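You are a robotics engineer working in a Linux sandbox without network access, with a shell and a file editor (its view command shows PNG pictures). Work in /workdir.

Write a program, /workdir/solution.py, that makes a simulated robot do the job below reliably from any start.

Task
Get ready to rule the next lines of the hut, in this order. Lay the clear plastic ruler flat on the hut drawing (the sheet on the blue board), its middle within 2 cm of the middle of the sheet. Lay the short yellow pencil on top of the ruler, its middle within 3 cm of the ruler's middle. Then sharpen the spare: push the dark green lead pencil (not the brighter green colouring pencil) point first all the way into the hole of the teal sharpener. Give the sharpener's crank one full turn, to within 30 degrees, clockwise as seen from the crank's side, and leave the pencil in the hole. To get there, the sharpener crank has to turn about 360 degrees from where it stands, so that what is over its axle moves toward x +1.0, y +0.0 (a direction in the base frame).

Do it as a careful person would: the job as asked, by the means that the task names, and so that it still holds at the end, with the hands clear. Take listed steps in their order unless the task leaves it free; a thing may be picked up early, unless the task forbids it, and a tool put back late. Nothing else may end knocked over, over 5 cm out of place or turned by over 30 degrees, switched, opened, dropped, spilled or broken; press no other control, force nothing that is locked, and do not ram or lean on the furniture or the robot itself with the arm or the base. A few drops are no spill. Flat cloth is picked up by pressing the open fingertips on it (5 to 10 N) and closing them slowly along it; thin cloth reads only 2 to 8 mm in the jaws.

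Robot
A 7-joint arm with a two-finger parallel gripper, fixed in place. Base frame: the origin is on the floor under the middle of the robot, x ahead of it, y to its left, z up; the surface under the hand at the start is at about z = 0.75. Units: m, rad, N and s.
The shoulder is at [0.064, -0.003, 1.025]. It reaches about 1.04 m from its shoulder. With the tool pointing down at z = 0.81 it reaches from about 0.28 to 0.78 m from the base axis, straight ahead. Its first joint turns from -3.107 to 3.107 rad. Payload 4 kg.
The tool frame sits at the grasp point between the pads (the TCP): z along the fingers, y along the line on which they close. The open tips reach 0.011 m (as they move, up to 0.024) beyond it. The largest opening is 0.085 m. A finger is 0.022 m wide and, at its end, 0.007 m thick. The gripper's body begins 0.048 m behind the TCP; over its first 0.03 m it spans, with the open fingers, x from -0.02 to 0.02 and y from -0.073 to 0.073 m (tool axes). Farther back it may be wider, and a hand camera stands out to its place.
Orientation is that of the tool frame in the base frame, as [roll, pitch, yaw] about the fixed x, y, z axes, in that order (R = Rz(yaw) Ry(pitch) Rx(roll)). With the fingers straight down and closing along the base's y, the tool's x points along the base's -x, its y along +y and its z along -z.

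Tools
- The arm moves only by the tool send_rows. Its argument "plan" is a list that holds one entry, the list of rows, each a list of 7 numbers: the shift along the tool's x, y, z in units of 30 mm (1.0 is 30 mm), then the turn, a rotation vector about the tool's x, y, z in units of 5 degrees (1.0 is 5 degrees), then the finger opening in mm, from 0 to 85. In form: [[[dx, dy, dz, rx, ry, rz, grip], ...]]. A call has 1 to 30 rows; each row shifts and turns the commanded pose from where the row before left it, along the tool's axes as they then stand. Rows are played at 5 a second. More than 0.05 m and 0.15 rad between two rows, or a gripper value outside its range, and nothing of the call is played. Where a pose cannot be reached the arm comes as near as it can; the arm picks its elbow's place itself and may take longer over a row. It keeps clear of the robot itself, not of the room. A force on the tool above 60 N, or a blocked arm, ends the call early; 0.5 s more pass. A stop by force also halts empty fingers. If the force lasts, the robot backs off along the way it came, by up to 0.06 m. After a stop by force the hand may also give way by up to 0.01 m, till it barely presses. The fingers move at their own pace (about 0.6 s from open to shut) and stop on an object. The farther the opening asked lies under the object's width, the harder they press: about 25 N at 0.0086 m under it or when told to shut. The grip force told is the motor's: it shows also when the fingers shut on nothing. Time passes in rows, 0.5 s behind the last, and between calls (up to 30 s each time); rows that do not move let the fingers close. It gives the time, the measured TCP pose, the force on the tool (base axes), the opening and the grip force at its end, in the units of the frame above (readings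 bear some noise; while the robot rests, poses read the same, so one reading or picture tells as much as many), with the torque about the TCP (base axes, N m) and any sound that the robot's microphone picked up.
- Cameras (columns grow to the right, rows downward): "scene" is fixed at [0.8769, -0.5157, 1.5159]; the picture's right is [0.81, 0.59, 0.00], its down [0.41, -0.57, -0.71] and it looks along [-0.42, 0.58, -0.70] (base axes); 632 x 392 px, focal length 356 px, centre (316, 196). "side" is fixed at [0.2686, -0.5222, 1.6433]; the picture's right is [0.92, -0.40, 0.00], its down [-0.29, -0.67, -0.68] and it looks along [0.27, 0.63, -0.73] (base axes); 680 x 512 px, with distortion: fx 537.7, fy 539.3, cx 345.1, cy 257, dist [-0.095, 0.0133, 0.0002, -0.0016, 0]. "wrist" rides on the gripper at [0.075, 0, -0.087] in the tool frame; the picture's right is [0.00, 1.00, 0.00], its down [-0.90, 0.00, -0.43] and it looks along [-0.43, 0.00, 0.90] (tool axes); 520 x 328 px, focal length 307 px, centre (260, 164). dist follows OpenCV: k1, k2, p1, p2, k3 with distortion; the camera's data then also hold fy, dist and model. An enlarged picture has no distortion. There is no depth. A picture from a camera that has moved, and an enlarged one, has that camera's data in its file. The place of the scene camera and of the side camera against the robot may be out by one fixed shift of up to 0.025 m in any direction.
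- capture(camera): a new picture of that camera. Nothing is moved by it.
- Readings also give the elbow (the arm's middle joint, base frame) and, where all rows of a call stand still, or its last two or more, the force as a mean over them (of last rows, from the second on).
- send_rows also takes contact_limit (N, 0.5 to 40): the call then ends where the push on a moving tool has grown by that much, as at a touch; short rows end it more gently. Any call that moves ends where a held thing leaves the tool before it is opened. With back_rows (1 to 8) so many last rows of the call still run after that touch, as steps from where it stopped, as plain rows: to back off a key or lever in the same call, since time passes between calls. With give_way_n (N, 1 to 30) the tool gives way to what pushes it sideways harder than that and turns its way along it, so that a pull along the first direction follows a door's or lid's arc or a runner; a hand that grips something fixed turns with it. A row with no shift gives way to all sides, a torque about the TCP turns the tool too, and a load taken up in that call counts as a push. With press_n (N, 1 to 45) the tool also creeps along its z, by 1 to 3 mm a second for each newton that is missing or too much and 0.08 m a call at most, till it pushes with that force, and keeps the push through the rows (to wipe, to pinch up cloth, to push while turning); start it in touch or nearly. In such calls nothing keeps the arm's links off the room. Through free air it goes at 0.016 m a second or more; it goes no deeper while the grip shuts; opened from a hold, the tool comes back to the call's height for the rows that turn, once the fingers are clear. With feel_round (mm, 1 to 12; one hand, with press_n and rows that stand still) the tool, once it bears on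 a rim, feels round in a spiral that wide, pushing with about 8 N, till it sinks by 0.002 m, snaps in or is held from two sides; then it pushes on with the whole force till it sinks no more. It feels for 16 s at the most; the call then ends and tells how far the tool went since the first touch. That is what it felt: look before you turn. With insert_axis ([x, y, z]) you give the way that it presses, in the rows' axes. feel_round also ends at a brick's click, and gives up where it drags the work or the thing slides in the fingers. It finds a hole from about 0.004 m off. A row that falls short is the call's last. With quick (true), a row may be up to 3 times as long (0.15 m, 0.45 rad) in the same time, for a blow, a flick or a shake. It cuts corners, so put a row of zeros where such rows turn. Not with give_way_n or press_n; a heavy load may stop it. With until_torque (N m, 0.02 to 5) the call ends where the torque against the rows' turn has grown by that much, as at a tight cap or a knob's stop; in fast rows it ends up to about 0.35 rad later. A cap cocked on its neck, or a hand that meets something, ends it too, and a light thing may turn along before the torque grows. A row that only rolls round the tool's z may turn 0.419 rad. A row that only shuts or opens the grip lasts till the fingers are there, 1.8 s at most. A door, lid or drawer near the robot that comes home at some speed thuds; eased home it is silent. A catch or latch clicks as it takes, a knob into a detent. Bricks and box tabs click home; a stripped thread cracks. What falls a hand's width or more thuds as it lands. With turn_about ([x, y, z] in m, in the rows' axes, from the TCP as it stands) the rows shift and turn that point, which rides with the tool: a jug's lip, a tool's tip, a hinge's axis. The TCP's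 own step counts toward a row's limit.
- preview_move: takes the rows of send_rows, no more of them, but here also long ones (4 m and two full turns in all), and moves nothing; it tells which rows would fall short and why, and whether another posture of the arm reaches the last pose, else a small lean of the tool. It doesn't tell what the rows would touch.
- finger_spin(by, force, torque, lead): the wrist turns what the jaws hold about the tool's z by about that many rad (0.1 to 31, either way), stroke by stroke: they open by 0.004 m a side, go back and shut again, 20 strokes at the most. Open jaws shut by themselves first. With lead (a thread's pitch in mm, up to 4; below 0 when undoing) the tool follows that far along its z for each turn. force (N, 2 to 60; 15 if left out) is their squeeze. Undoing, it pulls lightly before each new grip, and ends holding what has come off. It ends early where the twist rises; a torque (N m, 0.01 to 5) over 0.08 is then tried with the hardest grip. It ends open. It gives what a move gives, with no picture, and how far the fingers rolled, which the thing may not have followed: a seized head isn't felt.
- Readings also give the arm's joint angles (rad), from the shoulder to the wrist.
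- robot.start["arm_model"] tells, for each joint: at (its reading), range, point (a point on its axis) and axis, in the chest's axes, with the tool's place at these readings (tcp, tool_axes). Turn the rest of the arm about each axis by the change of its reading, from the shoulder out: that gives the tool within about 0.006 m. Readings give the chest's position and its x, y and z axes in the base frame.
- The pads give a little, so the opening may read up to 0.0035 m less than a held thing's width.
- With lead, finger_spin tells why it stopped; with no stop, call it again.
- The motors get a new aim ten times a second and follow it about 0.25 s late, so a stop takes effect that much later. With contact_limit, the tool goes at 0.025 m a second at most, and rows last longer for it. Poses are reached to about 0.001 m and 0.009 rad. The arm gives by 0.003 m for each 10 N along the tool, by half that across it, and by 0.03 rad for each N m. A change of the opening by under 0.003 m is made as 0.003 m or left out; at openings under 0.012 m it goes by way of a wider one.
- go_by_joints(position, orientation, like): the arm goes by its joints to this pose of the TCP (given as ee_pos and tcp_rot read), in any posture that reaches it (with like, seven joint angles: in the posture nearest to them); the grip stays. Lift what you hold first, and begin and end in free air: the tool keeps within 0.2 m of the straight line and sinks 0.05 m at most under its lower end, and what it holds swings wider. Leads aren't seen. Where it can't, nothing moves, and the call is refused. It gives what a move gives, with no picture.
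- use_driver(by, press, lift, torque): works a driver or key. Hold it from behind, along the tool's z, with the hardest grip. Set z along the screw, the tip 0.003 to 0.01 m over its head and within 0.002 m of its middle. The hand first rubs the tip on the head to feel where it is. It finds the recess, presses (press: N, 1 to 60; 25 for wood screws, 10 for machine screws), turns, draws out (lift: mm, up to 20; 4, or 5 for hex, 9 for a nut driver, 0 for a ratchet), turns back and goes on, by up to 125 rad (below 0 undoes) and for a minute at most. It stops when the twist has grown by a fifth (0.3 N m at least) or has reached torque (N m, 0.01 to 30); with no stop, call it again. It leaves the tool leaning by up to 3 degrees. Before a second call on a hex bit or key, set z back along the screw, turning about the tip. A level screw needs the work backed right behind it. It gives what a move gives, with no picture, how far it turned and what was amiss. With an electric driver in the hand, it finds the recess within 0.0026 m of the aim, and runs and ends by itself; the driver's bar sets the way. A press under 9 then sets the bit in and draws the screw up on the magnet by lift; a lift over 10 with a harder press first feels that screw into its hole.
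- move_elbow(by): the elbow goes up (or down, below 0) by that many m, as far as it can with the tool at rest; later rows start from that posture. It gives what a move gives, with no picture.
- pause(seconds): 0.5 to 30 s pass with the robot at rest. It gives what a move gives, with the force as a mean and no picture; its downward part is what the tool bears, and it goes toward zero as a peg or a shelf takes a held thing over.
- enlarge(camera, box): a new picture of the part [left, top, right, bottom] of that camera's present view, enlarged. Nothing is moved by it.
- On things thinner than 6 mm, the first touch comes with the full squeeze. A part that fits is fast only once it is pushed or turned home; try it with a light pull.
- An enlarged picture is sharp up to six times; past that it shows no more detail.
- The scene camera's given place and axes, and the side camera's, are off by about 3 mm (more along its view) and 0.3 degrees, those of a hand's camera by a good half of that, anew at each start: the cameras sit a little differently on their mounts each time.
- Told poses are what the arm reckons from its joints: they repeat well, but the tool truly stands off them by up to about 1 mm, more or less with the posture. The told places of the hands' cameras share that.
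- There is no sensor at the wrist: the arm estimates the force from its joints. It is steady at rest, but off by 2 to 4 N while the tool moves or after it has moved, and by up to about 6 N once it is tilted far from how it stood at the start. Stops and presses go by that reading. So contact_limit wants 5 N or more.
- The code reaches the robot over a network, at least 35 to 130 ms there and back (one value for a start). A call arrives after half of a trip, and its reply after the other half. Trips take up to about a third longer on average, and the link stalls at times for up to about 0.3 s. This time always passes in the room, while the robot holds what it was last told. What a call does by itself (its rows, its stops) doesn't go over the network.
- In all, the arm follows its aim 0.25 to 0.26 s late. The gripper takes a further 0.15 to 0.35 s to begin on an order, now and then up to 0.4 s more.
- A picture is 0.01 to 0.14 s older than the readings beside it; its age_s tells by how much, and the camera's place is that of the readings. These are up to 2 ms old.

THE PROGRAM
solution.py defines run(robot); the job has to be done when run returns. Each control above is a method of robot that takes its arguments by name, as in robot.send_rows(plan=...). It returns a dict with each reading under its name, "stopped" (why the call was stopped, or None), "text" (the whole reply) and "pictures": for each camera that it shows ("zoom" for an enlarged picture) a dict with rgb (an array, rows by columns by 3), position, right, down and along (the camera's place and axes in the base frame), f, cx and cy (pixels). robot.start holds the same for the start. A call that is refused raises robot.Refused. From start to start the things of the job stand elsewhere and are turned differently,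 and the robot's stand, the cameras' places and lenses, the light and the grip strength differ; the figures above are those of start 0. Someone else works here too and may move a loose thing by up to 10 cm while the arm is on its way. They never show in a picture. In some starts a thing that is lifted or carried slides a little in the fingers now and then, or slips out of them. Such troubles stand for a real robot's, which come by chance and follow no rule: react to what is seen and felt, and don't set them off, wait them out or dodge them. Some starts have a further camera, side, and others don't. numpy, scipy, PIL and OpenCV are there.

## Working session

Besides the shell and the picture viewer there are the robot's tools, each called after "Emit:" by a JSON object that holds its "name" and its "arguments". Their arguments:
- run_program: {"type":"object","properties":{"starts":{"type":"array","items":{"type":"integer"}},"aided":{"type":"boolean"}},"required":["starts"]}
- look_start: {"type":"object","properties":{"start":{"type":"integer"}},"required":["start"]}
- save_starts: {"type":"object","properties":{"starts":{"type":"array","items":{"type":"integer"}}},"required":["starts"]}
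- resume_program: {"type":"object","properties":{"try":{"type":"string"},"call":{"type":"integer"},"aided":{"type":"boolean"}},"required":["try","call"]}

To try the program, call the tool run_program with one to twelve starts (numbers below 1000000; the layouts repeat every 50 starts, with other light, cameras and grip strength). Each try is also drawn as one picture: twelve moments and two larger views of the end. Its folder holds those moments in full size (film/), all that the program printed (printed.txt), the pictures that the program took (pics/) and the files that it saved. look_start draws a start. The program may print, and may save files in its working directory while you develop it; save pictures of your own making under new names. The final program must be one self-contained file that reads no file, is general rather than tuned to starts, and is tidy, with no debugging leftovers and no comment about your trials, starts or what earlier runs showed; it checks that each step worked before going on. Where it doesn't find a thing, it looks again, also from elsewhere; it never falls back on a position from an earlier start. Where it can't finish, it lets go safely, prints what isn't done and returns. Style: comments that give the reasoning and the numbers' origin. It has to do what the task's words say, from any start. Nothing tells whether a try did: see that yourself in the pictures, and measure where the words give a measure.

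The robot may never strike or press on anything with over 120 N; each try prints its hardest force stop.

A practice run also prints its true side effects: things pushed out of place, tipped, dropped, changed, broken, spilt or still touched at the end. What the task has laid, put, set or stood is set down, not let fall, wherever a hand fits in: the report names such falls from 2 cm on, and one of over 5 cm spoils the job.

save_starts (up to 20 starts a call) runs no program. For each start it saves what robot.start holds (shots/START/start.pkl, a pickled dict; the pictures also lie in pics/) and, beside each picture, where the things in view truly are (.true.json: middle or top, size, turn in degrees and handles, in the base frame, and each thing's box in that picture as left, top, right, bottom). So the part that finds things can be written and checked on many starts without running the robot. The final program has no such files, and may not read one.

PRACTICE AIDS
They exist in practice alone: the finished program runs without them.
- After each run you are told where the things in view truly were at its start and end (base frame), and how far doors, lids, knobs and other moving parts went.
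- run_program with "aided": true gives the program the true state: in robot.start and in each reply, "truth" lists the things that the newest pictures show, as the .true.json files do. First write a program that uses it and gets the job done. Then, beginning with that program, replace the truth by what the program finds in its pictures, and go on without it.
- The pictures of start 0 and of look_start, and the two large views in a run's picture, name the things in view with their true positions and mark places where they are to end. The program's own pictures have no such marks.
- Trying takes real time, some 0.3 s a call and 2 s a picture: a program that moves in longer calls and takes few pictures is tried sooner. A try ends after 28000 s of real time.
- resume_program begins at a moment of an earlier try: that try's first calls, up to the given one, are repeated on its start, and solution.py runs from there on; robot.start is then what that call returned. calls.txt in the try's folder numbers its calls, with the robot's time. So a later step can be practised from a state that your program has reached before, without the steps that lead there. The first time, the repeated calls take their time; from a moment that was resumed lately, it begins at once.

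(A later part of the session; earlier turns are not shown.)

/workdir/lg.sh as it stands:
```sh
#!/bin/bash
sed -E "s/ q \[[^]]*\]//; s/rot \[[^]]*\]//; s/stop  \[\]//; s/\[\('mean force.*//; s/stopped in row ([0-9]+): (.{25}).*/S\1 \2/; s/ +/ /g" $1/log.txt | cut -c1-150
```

View /tmp/m.png

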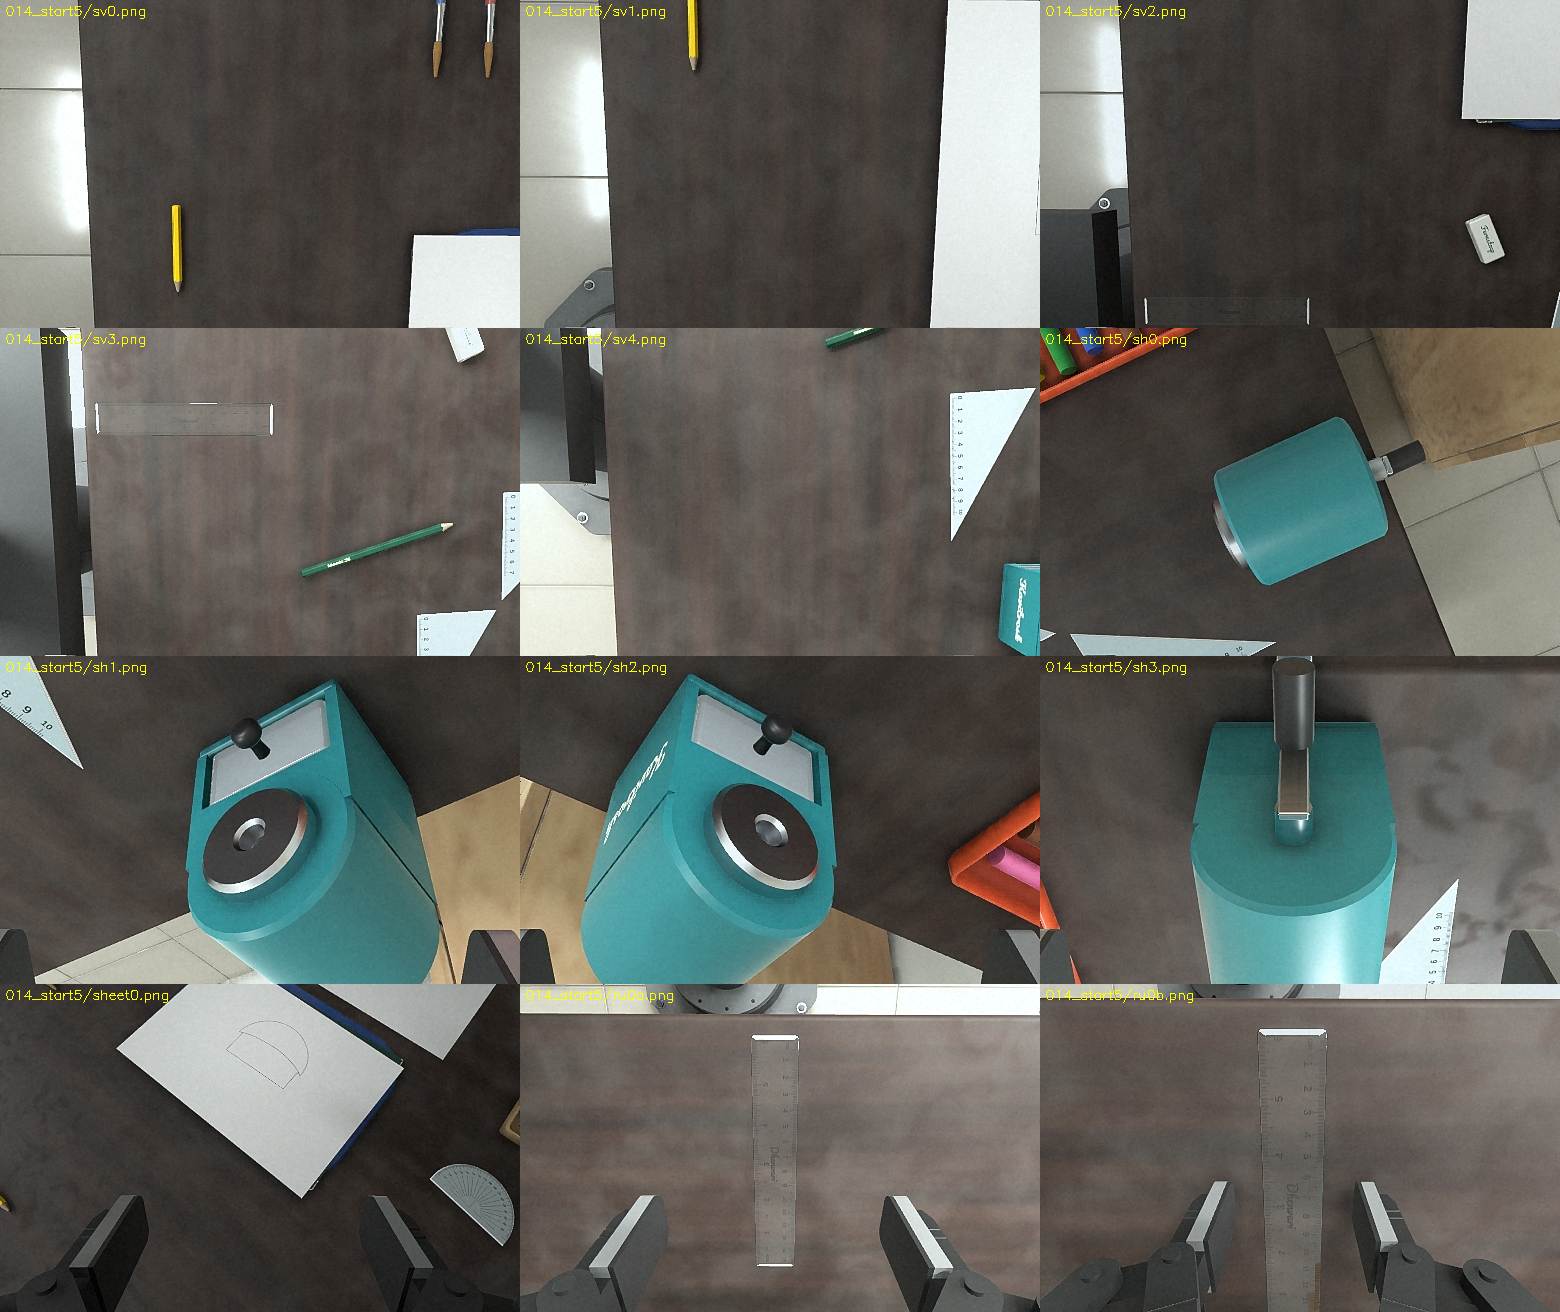

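```bash
cd /workdir && for s in 1 12; do echo "=== $s"; ./lg.sh runs/014_start$s | grep -v -E "^(survey|top|shv|sheetview|turn|settle)" | cut -c1-135 | head -75; done
```

```text
=== 1
up t 38.7 p [ 0.5995 -0.2103 0.9611] err [-0.5 0.5 -0.5] F [ 1.9 -0.3 -0.2] w 0.0852 0.1 
rlook t 49.0 p [0.2569 0.161 0.8409] err [-0.4 0. 1.2] F [ 0.5 -0.6 0.5] w 0.0852 0.0 
rlow t 50.4 p [0.2564 0.1608 0.7836] err [-0.9 -0.2 0.9] F [ 1.1 -1. 0.9] w 0.0499 0.0 
 >> clear ruler ([0.309, 0.099, 0.751], 6.0, 0) in tool [-57. -62. 25.]
 t 51.5 p [0.2568 0.1614 0.8442] err [-0.5 0.4 1.5] F [ 1.3 -0.7 -0.5] w 0.0504 0.2 
 >> clear ruler ([0.315, 0.091, 0.751], 7.0, 0) in tool [-71. -70. 84.]
rlook t 52.7 p [0.3073 0.0901 0.8406] err [-0.1 0. 0.9] F [0.3 1. 1.4] w 0.0852 0.1 
rlow t 54.0 p [0.3065 0.0903 0.7835] err [-0.9 0.2 0.8] F [ 2. -0.3 1.5] w 0.0499 0.0 
 t 55.4 p [0.3065 0.0903 0.7838] err [-0.9 0.2 1.1] F [ 1.7 -0.5 1.7] w 0.0352 0.1 stop 
touch t 57.8 p [0.3072 0.0897 0.7743] err [-0.2 -0.4 4.6] F [-0.2 -0.6 1.1] w 0.0352 0.0 stop S9 the force on the tool cha
pre t 59.3 p [0.3073 0.0898 0.7748] err [0.1 0.1 0.5] F [ 0.5 -1.1 1.7] w 0.0295 0.1 
press t 60.1 p [0.3073 0.0897 0.7748] err [0.1 0. 1.2] F [ 1.2 -0.5 3.5] w 0.0295 0.8 
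PINCH t 62.1 p [0.3067 0.0896 0.775 ] err [-0.5 -0.1 1.4] F [ 2.2 -1. 6.2] w 0.0271 0.1 stop 
lift t 63.7 p [0.3067 0.0899 0.7859] err [-0.5 0.2 0.3] F [ 0.6 -0.9 -1.3] w 0.0276 0.1 
 t 65.0 p [0.3068 0.0901 0.8157] err [-0.4 0.4 0.1] F [ 0.6 -0.5 -0.9] w 0.0408 0.1 
rlook t 66.4 p [0.3062 0.0902 0.8403] err [-1.2 0.1 0.6] F [ 0.3 -1.2 -1.7] w 0.0848 0.0 
rlow t 67.7 p [0.3067 0.0907 0.7829] err [-0.7 0.6 0.2] F [ 0.5 -0.6 0.8] w 0.0499 0.1 
 t 69.1 p [0.3066 0.0907 0.7826] err [-0.8 0.6 -0.1] F [ 0.3 -0.5 0.9] w 0.0348 0.1 stop 
touch t 71.2 p [0.3067 0.0907 0.7744] err [-0.7 0.6 4.7] F [ 1.2 -0.7 1.1] w 0.0348 0.1 stop S8 the force on the tool cha
pre t 72.4 p [0.3068 0.0909 0.7748] err [0.1 0.2 0.4] F [ 1.3 -0.8 2.1] w 0.0295 0.1 
press t 73.2 p [0.3068 0.0909 0.7748] err [0.1 0.2 1.1] F [ 1. -1.3 4.1] w 0.0295 0.1 
PINCH t 74.5 p [0.3069 0.0908 0.775 ] err [0.2 0.1 1.3] F [ 0.8 -1.9 5. ] w 0.0252 4.7 stop 
lift t 76.1 p [0.307 0.0902 0.7857] err [ 0.3 -0.5 0. ] F [ 1. -0.3 -0.4] w 0.0264 0.0 
 t 77.4 p [0.307 0.0904 0.8152] err [ 0.3 -0.3 -0.5] F [-0.1 -0.4 -1.1] w 0.0404 0.1 
rlook t 78.7 p [0.3077 0.0895 0.8398] err [ 0.3 -0.6 0.1] F [ 0.9 0.4 -0.2] w 0.0852 0.0 
rlow t 80.1 p [0.3072 0.0896 0.7827] err [-0.2 -0.5 0. ] F [ 0.8 -1.2 0.3] w 0.0504 0.0 
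 t 81.4 p [0.3072 0.0897 0.7828] err [-0.2 -0.4 0.1] F [ 0.7 -1.6 0.2] w 0.0352 0.2 stop 
touch t 83.6 p [0.3082 0.0899 0.7742] err [ 0.8 -0.2 4.5] F [ 1.3 -1. 2.2] w 0.0352 0.1 stop S8 the force on the tool cha
pre t 84.9 p [0.3082 0.0902 0.7747] err [0. 0.3 0.5] F [ 0.2 -0.5 2.1] w 0.0295 0.6 
press t 85.7 p [0.3082 0.0902 0.7747] err [0. 0.3 1.2] F [-0.1 -1. 3.7] w 0.0295 0.8 
PINCH t 87.8 p [0.3079 0.0898 0.7751] err [-0.3 -0.1 1.6] F [0.4 0.8 4.1] w 0.0252 10.8 stop 
 >> clear ruler ([0.315, 0.09, 0.751], 7.0, 0) in tool [-10. -1. 23.]
lift t 89.4 p [0.3078 0.0896 0.7857] err [-0.4 -0.3 0.2] F [ 0.9 -0.8 -0.2] w 0.0264 1.0 
 >> clear ruler ([0.315, 0.09, 0.762], 7.0, 1) in tool [-10. -0. 23.]
lift2 t 90.8 p [0.3076 0.09 0.803 ] err [-0.6 0.1 0.3] F [ 0.8 -1.6 -1.7] w 0.0264 1.1 
 >> clear ruler ([0.315, 0.091, 0.779], 7.0, 1) in tool [-11. 0. 23.]
carry t 96.4 p [0.5953 0.5394 0.8029] err [ 0.2 -0.6 0.2] F [ 1.1 -1.2 -0.5] w 0.0264 1.2 
 >> clear ruler ([0.59, 0.534, 0.779], -135.0, 1) in tool [-11. 0. 23.]
carry2 t 97.4 p [0.6093 0.5535 0.8067] err [ 0.1 -0.7 1. ] F [ 0.5 -0.9 -1.1] w 0.026 0.1 
 >> clear ruler ([0.597, 0.54, 0.764], -135.0, 0) in tool [-27. 1. 38.]
lower t 99.2 p [0.6094 0.5537 0.7929] err [ 0.2 -0.5 0.7] F [ 0.6 -0.1 1.3] w 0.026 0.1 
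touch t 101.0 p [0.61 0.5537 0.7888] err [ 0.8 -0.5 4.6] F [ 0.5 -1.3 4.5] w 0.026 0.4 
 >> clear ruler ([0.597, 0.541, 0.764], -135.0, 1) in tool [-23. -0. 20.]
ease t 101.8 p [0.6098 0.5533 0.7908] err [ 0.6 -0.9 0.5] F [ 0.8 0.6 -0.9] w 0.026 0.0 
 >> clear ruler ([0.596, 0.54, 0.764], -136.0, 0) in tool [-24. -0. 22.]
 >> drawing of ([0.604, 0.549, 0.763], None, None) in tool [-13. -1. 26.]
open t 103.0 p [0.6099 0.5532 0.7907] err [ 0.7 -1. 0.4] F [ 0.7 0.6 -1.1] w 0.034 0.0 stop 
up t 104.2 p [0.6096 0.553 0.8011] err [ 0.4 -1.2 0.8] F [ 0.5 -0.9 -0.9] w 0.034 0.0 
up t 105.9 p [0.6101 0.553 0.8614] err [ 0.9 -1.2 1.1] F [ 0.5 -0.2 -0.1] w 0.0852 0.1 
ylook t 108.1 p [0.481 0.5384 0.8412] err [-0. -0.3 0.6] F [ 2.2 -1. -0.1] w 0.0852 0.1 
ylow t 109.6 p [0.4818 0.5385 0.7861] err [ 0.8 -0.2 2.5] F [1.1 0.7 3.4] w 0.0408 0.2 
 >> clear ruler ([0.594, 0.542, 0.767], -135.0, 13) in tool [ 1. 112. 20.]
 >> drawing of ([0.602, 0.552, 0.764], None, None) in tool [ 10. 120. 25.]
 t 110.9 p [0.4806 0.5379 0.7864] err [-0.4 -0.8 2.8] F [ 0.5 -1.4 2.9] w 0.0199 0.1 stop 
 >> clear ruler ([0.58, 0.541, 0.767], -137.0, 14) in tool [ 0. 99. 20.]
 >> drawing of ([0.59, 0.551, 0.764], None, None) in tool [ 10. 109. 24.]
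touch t 112.5 p [0.4811 0.5383 0.7822] err [ 0.1 -0.4 11.6] F [ 0.2 -0.2 2. ] w 0.0196 0.1 stop S5 the force on the tool cha
 >> clear ruler ([0.578, 0.543, 0.768], -136.0, 16) in tool [ 3. 97. 15.]
 >> drawing of ([0.589, 0.552, 0.764], None, None) in tool [ 11. 108. 20.]
touch t 114.0 p [0.4812 0.5378 0.7821] err [ 0.2 -0.9 11.5] F [ 0.1 -1.8 0.8] w 0.0196 0.1 stop S4 the force on the tool cha
 >> clear ruler ([0.578, 0.543, 0.768], -135.0, 16) in tool [ 3. 97. 15.]
 >> drawing of ([0.589, 0.551, 0.764], None, None) in tool [ 10. 108. 21.]
touch t 115.6 p [0.4816 0.5384 0.7822] err [ 0.6 -0.3 11.6] F [ 1. -1.1 1.3] w 0.0196 0.1 stop S5 the force on the tool cha
 >> clear ruler ([0.577, 0.543, 0.768], -135.0, 18) in tool [ 3. 95. 15.]
 >> drawing of ([0.589, 0.552, 0.764], None, None) in tool [ 11. 107. 20.]
touch t 117.1 p [0.4815 0.5384 0.7822] err [ 0.5 -0.3 11.6] F [ 1. -0.3 0.9] w 0.0196 0.0 stop S5 the force on the tool cha
 >> clear ruler ([0.577, 0.543, 0.769], -134.0, 18) in tool [ 3. 95. 14.]
 >> drawing of ([0.589, 0.551, 0.764], None, None) in tool [ 10. 107. 20.]
 t 117.9 p [0.4813 0.5382 0.7827] err [-0.2 -0.2 -0.5] F [ 1.7 -0.2 0.2] w 0.0196 0.1 
 >> clear ruler ([0.577, 0.543, 0.768], -134.0, 16) in tool [ 3. 96. 15.]
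 >> drawing of ([0.59, 0.551, 0.764], None, None) in tool [ 10. 109. 21.]
close t 119.2 p [0.4815 0.5379 0.7831] err [ 0. -0.5 -0.1] F [ 2. -0.4 0.4] w 0.0 21.0 stop 
 >> clear ruler ([0.578, 0.543, 0.766], -134.0, 10) in tool [ 3. 97. 18.]
lift t 120.6 p [0.4814 0.5378 0.8109] err [-0.1 -0.6 -0.3] F [ 1. -0.3 -2. ] w 0.0 21.0 
 >> clear ruler ([0.578, 0.544, 0.766], -134.0, 9) in tool [-1. 97. 45.]
=== 12
up t 39.4 p [ 0.3805 -0.5371 0.9616] err [-0.9 1.5 0. ] F [-0.1 -0.8 -0.7] w 0.0852 0.0 
rlook t 47.5 p [ 0.6109 -0.0405 0.8393] err [ 0.5 -0.1 -0.4] F [-0.9 -0.9 -1. ] w 0.0852 0.1 
rlow t 48.8 p [ 0.6111 -0.0407 0.7824] err [ 0.7 -0.3 -0.3] F [ 0.4 -0.6 0.2] w 0.05 0.2 
 >> clear ruler ([0.569, -0.009, 0.751], -46.0, 0) in tool [-56. 8. 24.]
 t 50.0 p [ 0.611 -0.0405 0.8429] err [ 0.6 -0.1 0.2] F [ 1. 0.4 -0.7] w 0.05 0.1 
 >> clear ruler ([0.558, -0.001, 0.751], -46.0, 0) in tool [-78. 10. 82.]
rlook t 51.0 p [ 0.5638 -0.0059 0.8395] err [ 0.5 0.6 -0.2] F [ 1. 0.4 -0.1] w 0.0852 0.1 
rlow t 52.4 p [ 0.5644 -0.0069 0.7824] err [ 1.1 -0.4 -0.3] F [ 0.6 0.9 -0.4] w 0.05 0.1 
 t 53.8 p [ 0.5643 -0.0064 0.7829] err [1. 0.1 0.2] F [1.4 0.7 0.4] w 0.0352 0.0 stop 
touch t 56.2 p [ 0.5644 -0.0066 0.7747] err [ 1.1 -0.1 5. ] F [0.2 0.3 0.6] w 0.0352 0.1 stop S9 the force on the tool cha
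pre t 57.5 p [ 0.5645 -0.0067 0.7752] err [ 0.1 -0.1 0.5] F [0.5 0.1 1.6] w 0.0292 0.0 
press t 58.3 p [ 0.5645 -0.0066 0.7751] err [0.1 0. 1.1] F [0.4 0.3 2.7] w 0.0292 0.2 
PINCH t 59.6 p [ 0.5641 -0.0075 0.775 ] err [-0.3 -0.9 1. ] F [-1.5 -0.5 3.6] w 0.0264 0.1 stop 
lift t 61.3 p [ 0.5642 -0.0059 0.7857] err [-0.2 0.7 -0.3] F [ 0.9 -0.6 0.7] w 0.0264 0.3 
 >> clear ruler ([0.558, 0.0, 0.761], -46.0, 0) in tool [-12. 0. 23.]
lift2 t 62.6 p [ 0.5639 -0.0059 0.8027] err [-0.5 0.7 0. ] F [-0.1 -0.1 -1.7] w 0.0264 0.6 
 >> clear ruler ([0.558, 0.0, 0.778], -46.0, 0) in tool [-12. 0. 23.]
carry t 65.5 p [ 0.8202 -0.0022 0.8019] err [-0.9 0.5 -0.8] F [-1.5 0. -0.4] w 0.026 0.0 
 >> clear ruler ([0.76, 0.0, 0.761], -7.0, 8) in tool [-65. -2. 32.]
 >> drawing of ([0.922, -0.003, 0.763], None, None) in tool [96. 1. 52.]
carry2 t 67.6 p [ 0.9203 -0.002 0.8264] err [-0.8 1. -0.3] F [-2. -0.2 -2.5] w 0.026 0.0 
 >> clear ruler ([0.759, 0.001, 0.761], -6.0, 8) in tool [-174. -3. -14.]
 >> drawing of ([0.921, -0.003, 0.763], None, None) in tool [-28. 1. 57.]
lower t 70.7 p [ 0.9205 -0.002 0.7921] err [-0.6 1. -0.9] F [-1.1 0. -0.6] w 0.026 0.1 
touch t 72.8 p [ 0.9212 -0.0019 0.79 ] err [0.1 1.1 5. ] F [-1.1 0.7 -0.3] w 0.0264 0.0 stop S6 the force on the tool cha
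 >> clear ruler ([0.76, 0.002, 0.761], -5.0, 8) in tool [-157. -4. -47.]
 >> drawing of ([0.922, -0.003, 0.763], None, None) in tool [-12. 1. 24.]
touch t 74.6 p [ 0.9211 -0.0027 0.7897] err [-0. 0.3 4.7] F [ 0. -0.6 0. ] w 0.0264 0.3 stop S4 the force on the tool cha
 >> clear ruler ([0.761, 0.002, 0.761], -5.0, 8) in tool [-156. -5. -47.]
ease t 75.5 p [ 0.9201 -0.0014 0.79 ] err [-1. 1.3 -1.2] F [-0.5 1.6 -1.6] w 0.026 0.0 
 >> clear ruler ([0.76, 0.003, 0.76], -5.0, 8) in tool [-156. -5. -46.]
 >> drawing of ([0.921, -0.004, 0.763], None, None) in tool [-11. 2. 24.]
open t 76.7 p [ 0.9199 -0.0021 0.791 ] err [-1.2 0.6 -0.2] F [ 0.3 -0.5 -3. ] w 0.0344 0.0 stop 
 >> clear ruler ([0.759, 0.004, 0.76], -5.0, 8) in tool [-157. -6. -45.]
up t 77.9 p [ 0.9205 -0.0024 0.8006] err [-0.6 0.3 -0.6] F [-1.3 1.7 -3.4] w 0.0344 0.1 
up t 79.6 p [ 0.9204 -0.0017 0.861 ] err [-0.7 1. -0.2] F [-1.7 0.5 -2.6] w 0.0852 0.0 
ylook t 82.7 p [0.8685 0.2397 0.8395] err [-0.4 -0.2 -2.1] F [-0.4 0.4 -2.9] w 0.0852 0.0 
ylow t 84.7 p [0.8687 0.2408 0.7823] err [-0.2 0.9 -2.3] F [-0.9 0.4 -2.2] w 0.0408 0.0 
 t 86.1 p [0.8686 0.2403 0.7825] err [-0.3 0.4 -2.1] F [-0.6 -1.1 -2.6] w 0.0196 0.1 stop 
touch t 88.2 p [0.8683 0.2405 0.7767] err [-0.6 0.6 5.1] F [-0.8 1.5 -1.3] w 0.0196 0.1 stop S8 the force on the tool cha
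 t 89.2 p [0.8684 0.2404 0.7773] err [ 0.1 -0.1 -0.4] F [-0.7 1. -1.4] w 0.0196 0.2 
close t 90.6 p [0.8684 0.2404 0.7775] err [ 0.1 -0.1 -0.2] F [-0.7 0.8 -1.3] w 0.008 40.5 stop 
 >> short yellow ([0.87, 0.242, 0.754], -135.0, 0) in tool [-9. -0. 22.]
lift t 92.0 p [0.8681 0.2401 0.8062] err [-0.2 -0.4 0.5] F [-0.1 -0.6 -1.9] w 0.008 41.2 
 >> short yellow ([0.87, 0.241, 0.782], -135.0, 0) in tool [-9. 1. 22.]
carry t 95.9 p [0.7577 0.0042 0.8053] err [ 0.2 0.1 -0.4] F [-0.5 -0.7 -1.4] w 0.008 41.2 
 >> short yellow ([0.76, 0.004, 0.781], 175.0, 0) in tool [-9. 0. 23.]
touch t 99.0 p [0.7582 0.0046 0.7884] err [ 0.7 0.5 -0.2] F [-1.3 0.2 0.4] w 0.008 40.4 
 >> clear ruler ([0.758, 0.004, 0.76], -4.0, 8) in tool [-14. 1. 25.]
 >> short yellow ([0.761, 0.004, 0.765], 175.0, 6) in tool [-9. 0. 22.]
ease t 99.9 p [0.7582 0.0046 0.7884] err [ 0.7 0.5 -0.5] F [-0.9 0. 0.6] w 0.008 41.3 
open t 101.1 p [0.7581 0.0046 0.788 ] err [ 0.6 0.5 -0.9] F [-2.3 0.6 0. ] w 0.0144 0.0 stop 
 >> clear ruler ([0.758, 0.003, 0.761], -4.0, 7) in tool [-13. 2. 24.]
 >> short yellow ([0.76, 0.003, 0.765], 176.0, 7) in tool [-9. 1. 21.]
up t 102.3 p [0.7581 0.0043 0.8001] err [ 0.6 0.2 -0.8] F [-0.2 0.5 -0.8] w 0.0144 0.2 
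 >> clear ruler ([0.758, 0.004, 0.76], -4.0, 8) in tool [-19. 0. 35.]
 >> short yellow ([0.76, 0.004, 0.765], 176.0, 8) in tool [-15. 0. 32.]
up t 104.0 p [0.7576 0.0039 0.8597] err [ 0.1 -0.2 -1.2] F [ 0.7 0.7 -3.8] w 0.0852 0.2 
glook t 108.9 p [ 0.418 -0.1632 0.8464] err [ 1. -0.2 -2.6] F [ 1.7 0.4 -1.2] w 0.0852 0.1 
glow t 111.0 p [ 0.4182 -0.1635 0.7789] err [ 1.2 -0.5 -3.1] F [-0.2 -0.3 0.1] w 0.04 0.1 
 t 112.3 p [ 0.4183 -0.1636 0.779 ] err [ 1.3 -0.6 -3. ] F [-0.2 -0.3 0.1] w 0.02 0.1 stop 
touch t 114.3 p [ 0.4185 -0.1639 0.7744] err [ 1.5 -0.9 5.4] F [-0.4 0.2 -0.2] w 0.02 0.0 stop S7 the force on the tool cha
 t 115.1 p [ 0.4185 -0.1637 0.7753] err [ 0. 0.2 -0.1] F [ 0. 0.4 -0.1] w 0.02 0.0 
close t 116.3 p [ 0.4186 -0.1637 0.7753] err [ 0.1 0.2 -0.1] F [-0.1 0.4 0. ] w 0.008 40.7 stop 
lift t 118.0 p [ 0.4183 -0.1638 0.8029] err [-0.2 0.1 -0.5] F [-0.1 0. -2.4] w 0.008 41.0 
 >> green soft ([0.417, -0.163, 0.781], 137.0, 1) in tool [ 1. -0. 22.]
carry t 124.8 p [ 0.494 -0.2987 0.8038] err [0.5 0.6 0.4] F [ 0.1 -1. 0.8] w 0.008 40.8 
 >> green soft ([0.495, -0.3, 0.782], -33.0, 1) in tool [ 1. 1. 22.]
carry t 129.2 p [ 0.5376 -0.3808 0.8042] err [-0.9 -0.3 0.8] F [ 0.8 0.1 -0.5] w 0.008 41.0 
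 >> green soft ([0.536, -0.382, 0.783], -135.0, 2) in tool [ 2. 0. 21.]
rise t 130.4 p [ 0.5379 -0.3807 0.8459] err [-0.6 -0.2 0.1] F [ 1.1 -0.6 -1.7] w 0.008 40.0 
 >> green soft ([0.537, -0.382, 0.824], -135.0, 2) in tool [ 2. -0. 22.]
pre t 131.6 p [ 0.5235 -0.3944 0.8462] err [-0.8 0.3 0.4] F [ 1.8 -0.2 0. ] w 0.008 41.1 
 >> green soft ([0.522, -0.396, 0.825], -135.0, 2) in tool [ 2. -0. 21.]
 >> green soft ([0.523, -0.396, 0.824], -135.0, 2) in tool [ 2. 0. 22.]
```

```bash
cd /workdir && ls dev && for f in dev/e4.py dev/e5.py dev/e6.py dev/e7.py; do echo "## $f"; cat $f | cut -c1-220 | head -40; done; cat pin.py
```

```text
e1.py
e2.py
e3.py
e4.py
e5.py
e6.py
e7.py
e8.py
e9.py
lib.py
## dev/e4.py
def run(robot):
    a=Arm(robot)
    for td,pre,gw in ((0,0,18),(0,1.5,18),(0,1.5,0),(15,1.5,18),(15,3,18),(30,3,18),(30,3,25),(30,5,18),(30,0,25)):
        a.cap('scene'); R=truth(a.last,'ruler'); c=np.array(R['centre']); t=rad(td); h=rad(R['yaw']); 
        if np.cos(h)<0: h+=np.pi
        log('=====',td,pre,gw)
        g=c-dirn(h)*corner(t,28)
        a.go([g[0],g[1],0.80],h,t,grip=36,tag='over')
        a.go([g[0],g[1],0.781],tag='near')
        a.go([g[0],g[1],0.76],step=0.002,contact_limit=5,tag='touch'); z=a.cp.copy()
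        if pre: a.go(a.cp-[0,0,pre/1000],tag='pre')
        a.setgrip(gw,'close'); a.setgrip(gw,'still',n=2)
        a.go(a.cp+[0,0,0.04],step=0.01,tag='lift'); tr(a,'ruler')
        a.go(z+[0,0,0.002],step=0.01,tag='down'); a.setgrip(38,'open'); a.go(a.cp+[0,0,0.02],tag='up')
## dev/e5.py
def run(robot):
    a=Arm(robot)
    R=truth(robot.start,'ruler'); c=np.array(R['centre'])
    e=c+[0.078,0,0]
    a.go([e[0]-0.005,e[1],0.80],0,rad(-35),tag='look'); a.zat('wrist',e,30,'end'); a.cap('wrist','endw')
    k=0
    for td,up,gw in [(td,0,gw) for td in (0,30) for gw in (27,26,25,24,23,22)]+[(0,0.7,24),(30,0.7,24),(0,1.2,24)]:
        a.cap('scene'); R=truth(a.last,'ruler'); c=np.array(R['centre']); t=rad(td); h=rad(R['yaw']); 
        if np.cos(h)<0: h+=np.pi
        log('=====',td,up,gw); k+=1
        g=c-dirn(h)*corner(t,28)
        a.go([g[0],g[1],0.785],h,t,grip=34,tag='over')
        a.go([g[0],g[1],0.76],step=0.002,contact_limit=5,tag='touch'); z=a.cp.copy()
        if up: a.go(a.cp+[0,0,up/1000],tag='pre')
        a.setgrip(gw,'close'); a.setgrip(gw,'still',n=2)
        if gw in (26,24): a.zat('wrist',c+dirn(h)*0.011,40,f'g{k}')
        a.go(a.cp+[0,0,0.02],step=0.01,tag='lift'); tr(a,'ruler')
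        a.go(z+[0,0,0.002],step=0.01,tag='down'); a.setgrip(36,'open'); a.go(a.cp+[0,0,0.01],tag='up')
## dev/e6.py
def run(robot):
    a=Arm(robot)
    R=truth(robot.start,'ruler'); c=np.array(R['centre'])
    a.go([c[0],c[1],0.81],0,0,tag='look'); a.cap('wrist')
    k=0
    for td,pre,gw in [(td,pre,gw) for td in (0,15,30,40) for pre in (0,0.6) for gw in (25,24,23,21)]:
        R=truth(a.o,'ruler') or R; c=np.array(R['centre']); t=rad(td); h=rad(R['yaw']); 
        if np.cos(h)<0: h+=np.pi
        log('=====',td,pre,gw); k+=1
        g=c-dirn(h)*corner(t,28); z0=0.75+tipdrop(32,t)
        a.go([g[0],g[1],z0+0.006],h,t,grip=33,tag='over')
        for i in range(3):
            a.go([g[0],g[1],z0-0.004],step=0.001,contact_limit=5,tag='touch'); z=a.cp.copy()
            if a.p[2]<z0+0.0007: break
        if pre: a.go(a.cp-[0,0,pre/1000],tag='pre')
        a.setgrip(gw,'close')
        a.go(a.cp+[0,0,0.012],step=0.004,tag='lift'); log('TRUTH',truth(a.o,'ruler'))
        a.go(z+[0,0,0.002],step=0.01,tag='down'); a.setgrip(36,'open'); a.go(a.cp+[0,0,0.005],tag='up')
## dev/e7.py
def run(robot):
    a=Arm(robot)
    R=truth(robot.start,'ruler'); c=np.array(R['centre'])
    a.go([c[0],c[1],0.81],0,0,tag='look'); a.cap('wrist')
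    k=0
    for td,pre,gw in [(td,pre,gw) for td in (8,15,30) for pre in (0.6,1.3) for gw in (26.2,25.8,25.4,25.0,24.5)]:
        R=truth(a.o,'ruler') or R; c=np.array(R['centre']); t=rad(td); h=rad(R['yaw']); 
        if np.cos(h)<0: h+=np.pi
        log('=====',td,pre,gw); k+=1
        g=c-dirn(h)*corner(t,28); z0=0.75+tipdrop(32,t)
        a.go([g[0],g[1],z0+0.006],h,t,grip=35,tag='over')
        for i in range(3):
            a.go([g[0],g[1],z0-0.004],step=0.001,contact_limit=5,tag='t'); z=a.cp.copy()
            if a.p[2]<z0+0.0007: break
        a.setgrip(29.5,'pre')
        if pre: a.go(a.cp-[0,0,pre/1000-0.0003],tag='p')
        a.setgrip(gw,'close')
        a.go(a.cp+[0,0,0.012],step=0.004,tag='lift')
        if truth(a.o,'ruler')['centre'][2]>0.755:
            p=a.cp.copy(); a.play(a.line(p+[0.0,0.12,0],h+0.6)); a.go(p,h,tag='shake')
        log('TRUTH',truth(a.o,'ruler'))
        a.go(z+[0,0,0.002],step=0.01,tag='down'); a.setgrip(36,'open'); a.go(a.cp+[0,0,0.005],tag='up')
import re,sys
for blk in open('log.txt').read().split('=====')[1:]:
    ls=blk.split('\n'); o=ls[0]+' |'
    for l in ls[1:]:
        m=re.match(r'(\w+) t \S+ p \[\s*(\S+)\s+(\S+)\s+(\S+)\s*\].* F \[\s*(\S+)\s+(\S+)\s+(\S+)\s*\] w (\S+) (\S+)',l)
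        if m and m[1] in ('touch','pre','close','close2','close3','still','lift','shake'): o+=f" {m[1]} z{float(m[4])*1000-750:.1f} Fz{m[7]} w{float(m[8])*1000:.1f} f{m[9]}{' LEFT' if 'left' in l else ''};"
        if 'TRUTH' in l: o+=' '+re.search(r"'centre': (\[.*?\])",l)[1]+' '+re.search(r"'tilt': (\S+)",l)[1]
    print(o)
```

```bash
cd /workdir && cat > lay.py <<'E'
import json,pickle,glob,os,numpy as np
def layout(s):
    th={}
    for f in glob.glob(f'shots/{s}/pics/*.true.json'):
        for t in json.load(open(f))['things']: th.setdefault(t['name'],t)
    return th
def get(th,n):
    for k,t in th.items():
        if n in k: return t
if __name__=='__main__':
    print(list(layout(0)))
    for s in range(50):
        th=layout(s); ax=np.array(get(th,'crank')['axis']); dx=np.array([ax[1],-ax[0],0]); P=np.array(get(th,'pad')['top'])
        o=f'{s:2d} pad {P[:2]} '
        for n in ('clear ruler','short yellow','green soft','hole'):
            t=get(th,n)
            if not t: o+=' | none'; continue
            c=np.array(t.get('centre',t.get('top')))-P
            o+=f" | {n[:6]} {c@dx:6.3f} {c@ax:6.3f} {t.get('yaw') or 0:5.0f}"
        print(o)
E
python3 lay.py
```

```text
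['clear ruler', 'green writing pad', 'short yellow pencil', 'green soft lead pencil', 'hole of the pencil sharpener', 'sharpener crank']
 0 pad [0.66  0.498]  | clear  -0.227 -0.342     0 | short  -0.284  0.163   -90 | green  -0.318 -0.541   -87 | hole -0.010 -0.694   -90
 1 pad [0.61  0.548]  | clear  -0.345 -0.387     0 | short  -0.129 -0.016   -90 | green  -0.189 -0.564    83 | hole -0.010 -0.694   -90
 2 pad [0.66  0.548]  | clear  -0.261 -0.366     0 | short  -0.283 -0.024   -90 | green  -0.205 -0.626   104 | hole -0.010 -0.694   -90
 3 pad [0.61  0.548]  | clear  -0.254 -0.203     0 | short  -0.340 -0.037   -90 | green  -0.099 -0.382   -53 | hole -0.010 -0.694   -90
 4 pad [0.66  0.548]  | clear  -0.205 -0.125     0 | short  -0.404 -0.127   -90 | green  -0.353 -0.442     2 | hole -0.010 -0.694   -90
 5 pad [0.61  0.448]  | clear  -0.320 -0.324     0 | short  -0.327  0.133   -90 | green  -0.143 -0.438    19 | hole -0.010 -0.694   -90
 6 pad [0.61  0.398]  | clear  -0.268  0.019     0 | short  -0.374  0.132   -90 | green  -0.265 -0.641  -135 | hole -0.010 -0.694   -90
 7 pad [0.66  0.548]  | clear  -0.223 -0.229     0 | short  -0.347  0.030   -90 | green  -0.352 -0.445  -134 | hole -0.010 -0.694   -90
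 8 pad [0.66  0.548]  | clear  -0.292 -0.342     0 | short  -0.166 -0.230   -90 | green  -0.232 -0.494  -142 | hole -0.010 -0.694   -90
 9 pad [ 0.924 -0.008]  | clear  -0.336 -0.238   -45 | short  -0.304  0.011  -135 | green  -0.200 -0.485  -126 | hole -0.009 -0.697  -135
10 pad [0.61  0.498]  | clear  -0.222 -0.115     0 | short  -0.304 -0.203   -90 | green  -0.277 -0.514    63 | hole -0.010 -0.694   -90
11 pad [0.66  0.548]  | clear  -0.194 -0.206     0 | short  -0.372  0.006   -90 | green  -0.322 -0.477    81 | hole -0.010 -0.694   -90
12 pad [ 0.924 -0.008]  | clear  -0.207 -0.246   -45 | short  -0.215  0.138  -135 | green  -0.250 -0.470   137 | hole -0.009 -0.697  -135
13 pad [0.66  0.548]  | clear  -0.349 -0.152     0 | short  -0.376 -0.048   -90 | green  -0.194 -0.228    68 | hole -0.010 -0.694   -90
14 pad [0.66  0.548]  | clear  -0.292 -0.178     0 | short  -0.262  0.032   -90 | green  -0.260 -0.358   -18 | hole -0.010 -0.694   -90
15 pad [0.66  0.498]  | clear  -0.237 -0.120     0 | short  -0.390  0.130   -90 | green  -0.179 -0.407  -114 | hole -0.010 -0.694   -90
16 pad [0.61  0.398]  | clear  -0.289 -0.329     0 | short  -0.321  0.162   -90 | green  -0.152 -0.353   -61 | hole -0.010 -0.694   -90
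17 pad [0.61  0.448]  | clear  -0.306 -0.360     0 | short  -0.206  0.103   -90 | green  -0.185 -0.632   -94 | hole -0.010 -0.694   -90
18 pad [0.61  0.498]  | clear  -0.220 -0.041     0 | short  -0.347  0.158   -90 | green  -0.185 -0.328    19 | hole -0.010 -0.694   -90
19 pad [0.61  0.548]  | clear  -0.351  0.051     0 | short  -0.166 -0.084   -90 | green  -0.286 -0.478    76 | hole -0.010 -0.694   -90
20 pad [0.66  0.548]  | clear  -0.285  0.079     0 | short  -0.203 -0.196   -90 | green  -0.291 -0.494    72 | hole -0.010 -0.694   -90
21 pad [0.66  0.498]  | clear  -0.347 -0.326     0 | short  -0.308 -0.008   -90 | green  -0.231 -0.621   161 | hole -0.010 -0.694   -90
22 pad [0.61  0.498]  | clear  -0.197 -0.248     0 | short  -0.385  0.002   -90 | green  -0.208 -0.646    49 | hole -0.010 -0.694   -90
23 pad [0.66  0.548]  | clear  -0.191 -0.359     0 | short  -0.306 -0.088   -90 | green  -0.355 -0.545     1 | hole -0.010 -0.694   -90
24 pad [0.66  0.648]  | clear  -0.215 -0.314     0 | short  -0.306 -0.004   -90 | green  -0.377 -0.327   121 | hole -0.010 -0.694   -90
25 pad [0.61  0.498]  | clear  -0.344 -0.001     0 | short  -0.258  0.075   -90 | green  -0.292 -0.432   -98 | hole -0.010 -0.694   -90
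26 pad [0.66  0.548]  | clear  -0.257  0.036     0 | short  -0.253 -0.219   -90 | green  -0.177 -0.203  -111 | hole -0.010 -0.694   -90
27 pad [0.61  0.548]  | clear  -0.274 -0.138     0 | short  -0.240  0.085   -90 | green  -0.296 -0.551  -165 | hole -0.010 -0.694   -90
28 pad [0.61  0.398]  | clear  -0.193 -0.223     0 | short  -0.213 -0.101   -90 | green  -0.307 -0.521   -27 | hole -0.010 -0.694   -90
29 pad [0.61  0.548]  | clear  -0.349 -0.104     0 | short  -0.175  0.219   -90 | green  -0.190 -0.293    65 | hole -0.010 -0.694   -90
30 pad [0.61  0.398]  | clear  -0.185 -0.328     0 | short  -0.308 -0.079   -90 | green  -0.260 -0.421    31 | hole -0.010 -0.694   -90
31 pad [0.61  0.498]  | clear  -0.227 -0.148     0 | short  -0.335  0.212   -90 | green  -0.318 -0.307  -110 | hole -0.010 -0.694   -90
32 pad [0.61  0.498]  | clear  -0.133 -0.199     0 | short  -0.225  0.250   -90 | green  -0.207 -0.285    40 | hole -0.010 -0.694   -90
33 pad [0.61  0.448]  | clear  -0.241 -0.282     0 | short  -0.361  0.046   -90 | green  -0.275 -0.617   155 | hole -0.010 -0.694   -90
34 pad [0.66  0.548]  | clear  -0.355 -0.292     0 | short  -0.202  0.198   -90 | green  -0.223 -0.309    85 | hole -0.010 -0.694   -90
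35 pad [0.61  0.498]  | clear  -0.254 -0.272     0 | short  -0.147 -0.026   -90 | green  -0.118 -0.387    68 | hole -0.010 -0.694   -90
36 pad [0.61  0.498]  | clear  -0.242 -0.288     0 | short  -0.208  0.051   -90 | green  -0.319 -0.520  -110 | hole -0.010 -0.694   -90
37 pad [0.61  0.498]  | clear  -0.335 -0.228     0 | short  -0.404  0.007   -90 | green  -0.259 -0.634   -25 | hole -0.010 -0.694   -90
38 pad [ 0.924 -0.008]  | clear  -0.329 -0.269   -45 | short  -0.173 -0.163  -135 | green  -0.334 -0.520   -53 | hole -0.009 -0.697  -135
39 pad [0.61  0.548]  | clear  -0.211 -0.094     0 | short  -0.384  0.189   -90 | green  -0.193 -0.607  -154 | hole -0.010 -0.694   -90
40 pad [0.61  0.498]  | clear  -0.298 -0.342     0 | short  -0.395  0.030   -90 | green  -0.309 -0.472   147 | hole -0.010 -0.694   -90
41 pad [0.66  0.648]  | clear  -0.213 -0.075     0 | short  -0.188  0.006   -90 | green  -0.275 -0.387  -167 | hole -0.010 -0.694   -90
42 pad [0.61  0.498]  | clear  -0.219 -0.222     0 | short  -0.352  0.029   -90 | green  -0.197 -0.338    85 | hole -0.010 -0.694   -90
43 pad [0.61  0.398]  | clear  -0.306 -0.013     0 | short  -0.240  0.188   -90 | green  -0.310 -0.597  -114 | hole -0.010 -0.694   -90
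44 pad [0.61  0.398]  | clear  -0.325 -0.227     0 | short  -0.217 -0.062   -90 | green  -0.352 -0.507   -42 | hole -0.010 -0.694   -90
45 pad [0.66  0.548]  | clear  -0.323 -0.270     0 | short  -0.133 -0.023   -90 | green  -0.194 -0.154   -98 | hole -0.010 -0.694   -90
46 pad [0.61  0.498]  | clear  -0.100 -0.186     0 | short  -0.197 -0.045   -90 | green  -0.374 -0.363   -78 | hole -0.010 -0.694   -90
47 pad [0.66  0.548]  | clear  -0.294 -0.217     0 | short  -0.152 -0.180   -90 | green  -0.195 -0.640    68 | hole -0.010 -0.694   -90
48 pad [0.66  0.648]  | clear  -0.199 -0.202     0 | short  -0.270  0.082   -90 | green  -0.159 -0.477   170 | hole -0.010 -0.694   -90
49 pad [0.61  0.498]  | clear  -0.339 -0.332     0 | short  -0.335  0.075   -90 | green  -0.259 -0.470   102 | hole -0.010 -0.694   -90
```

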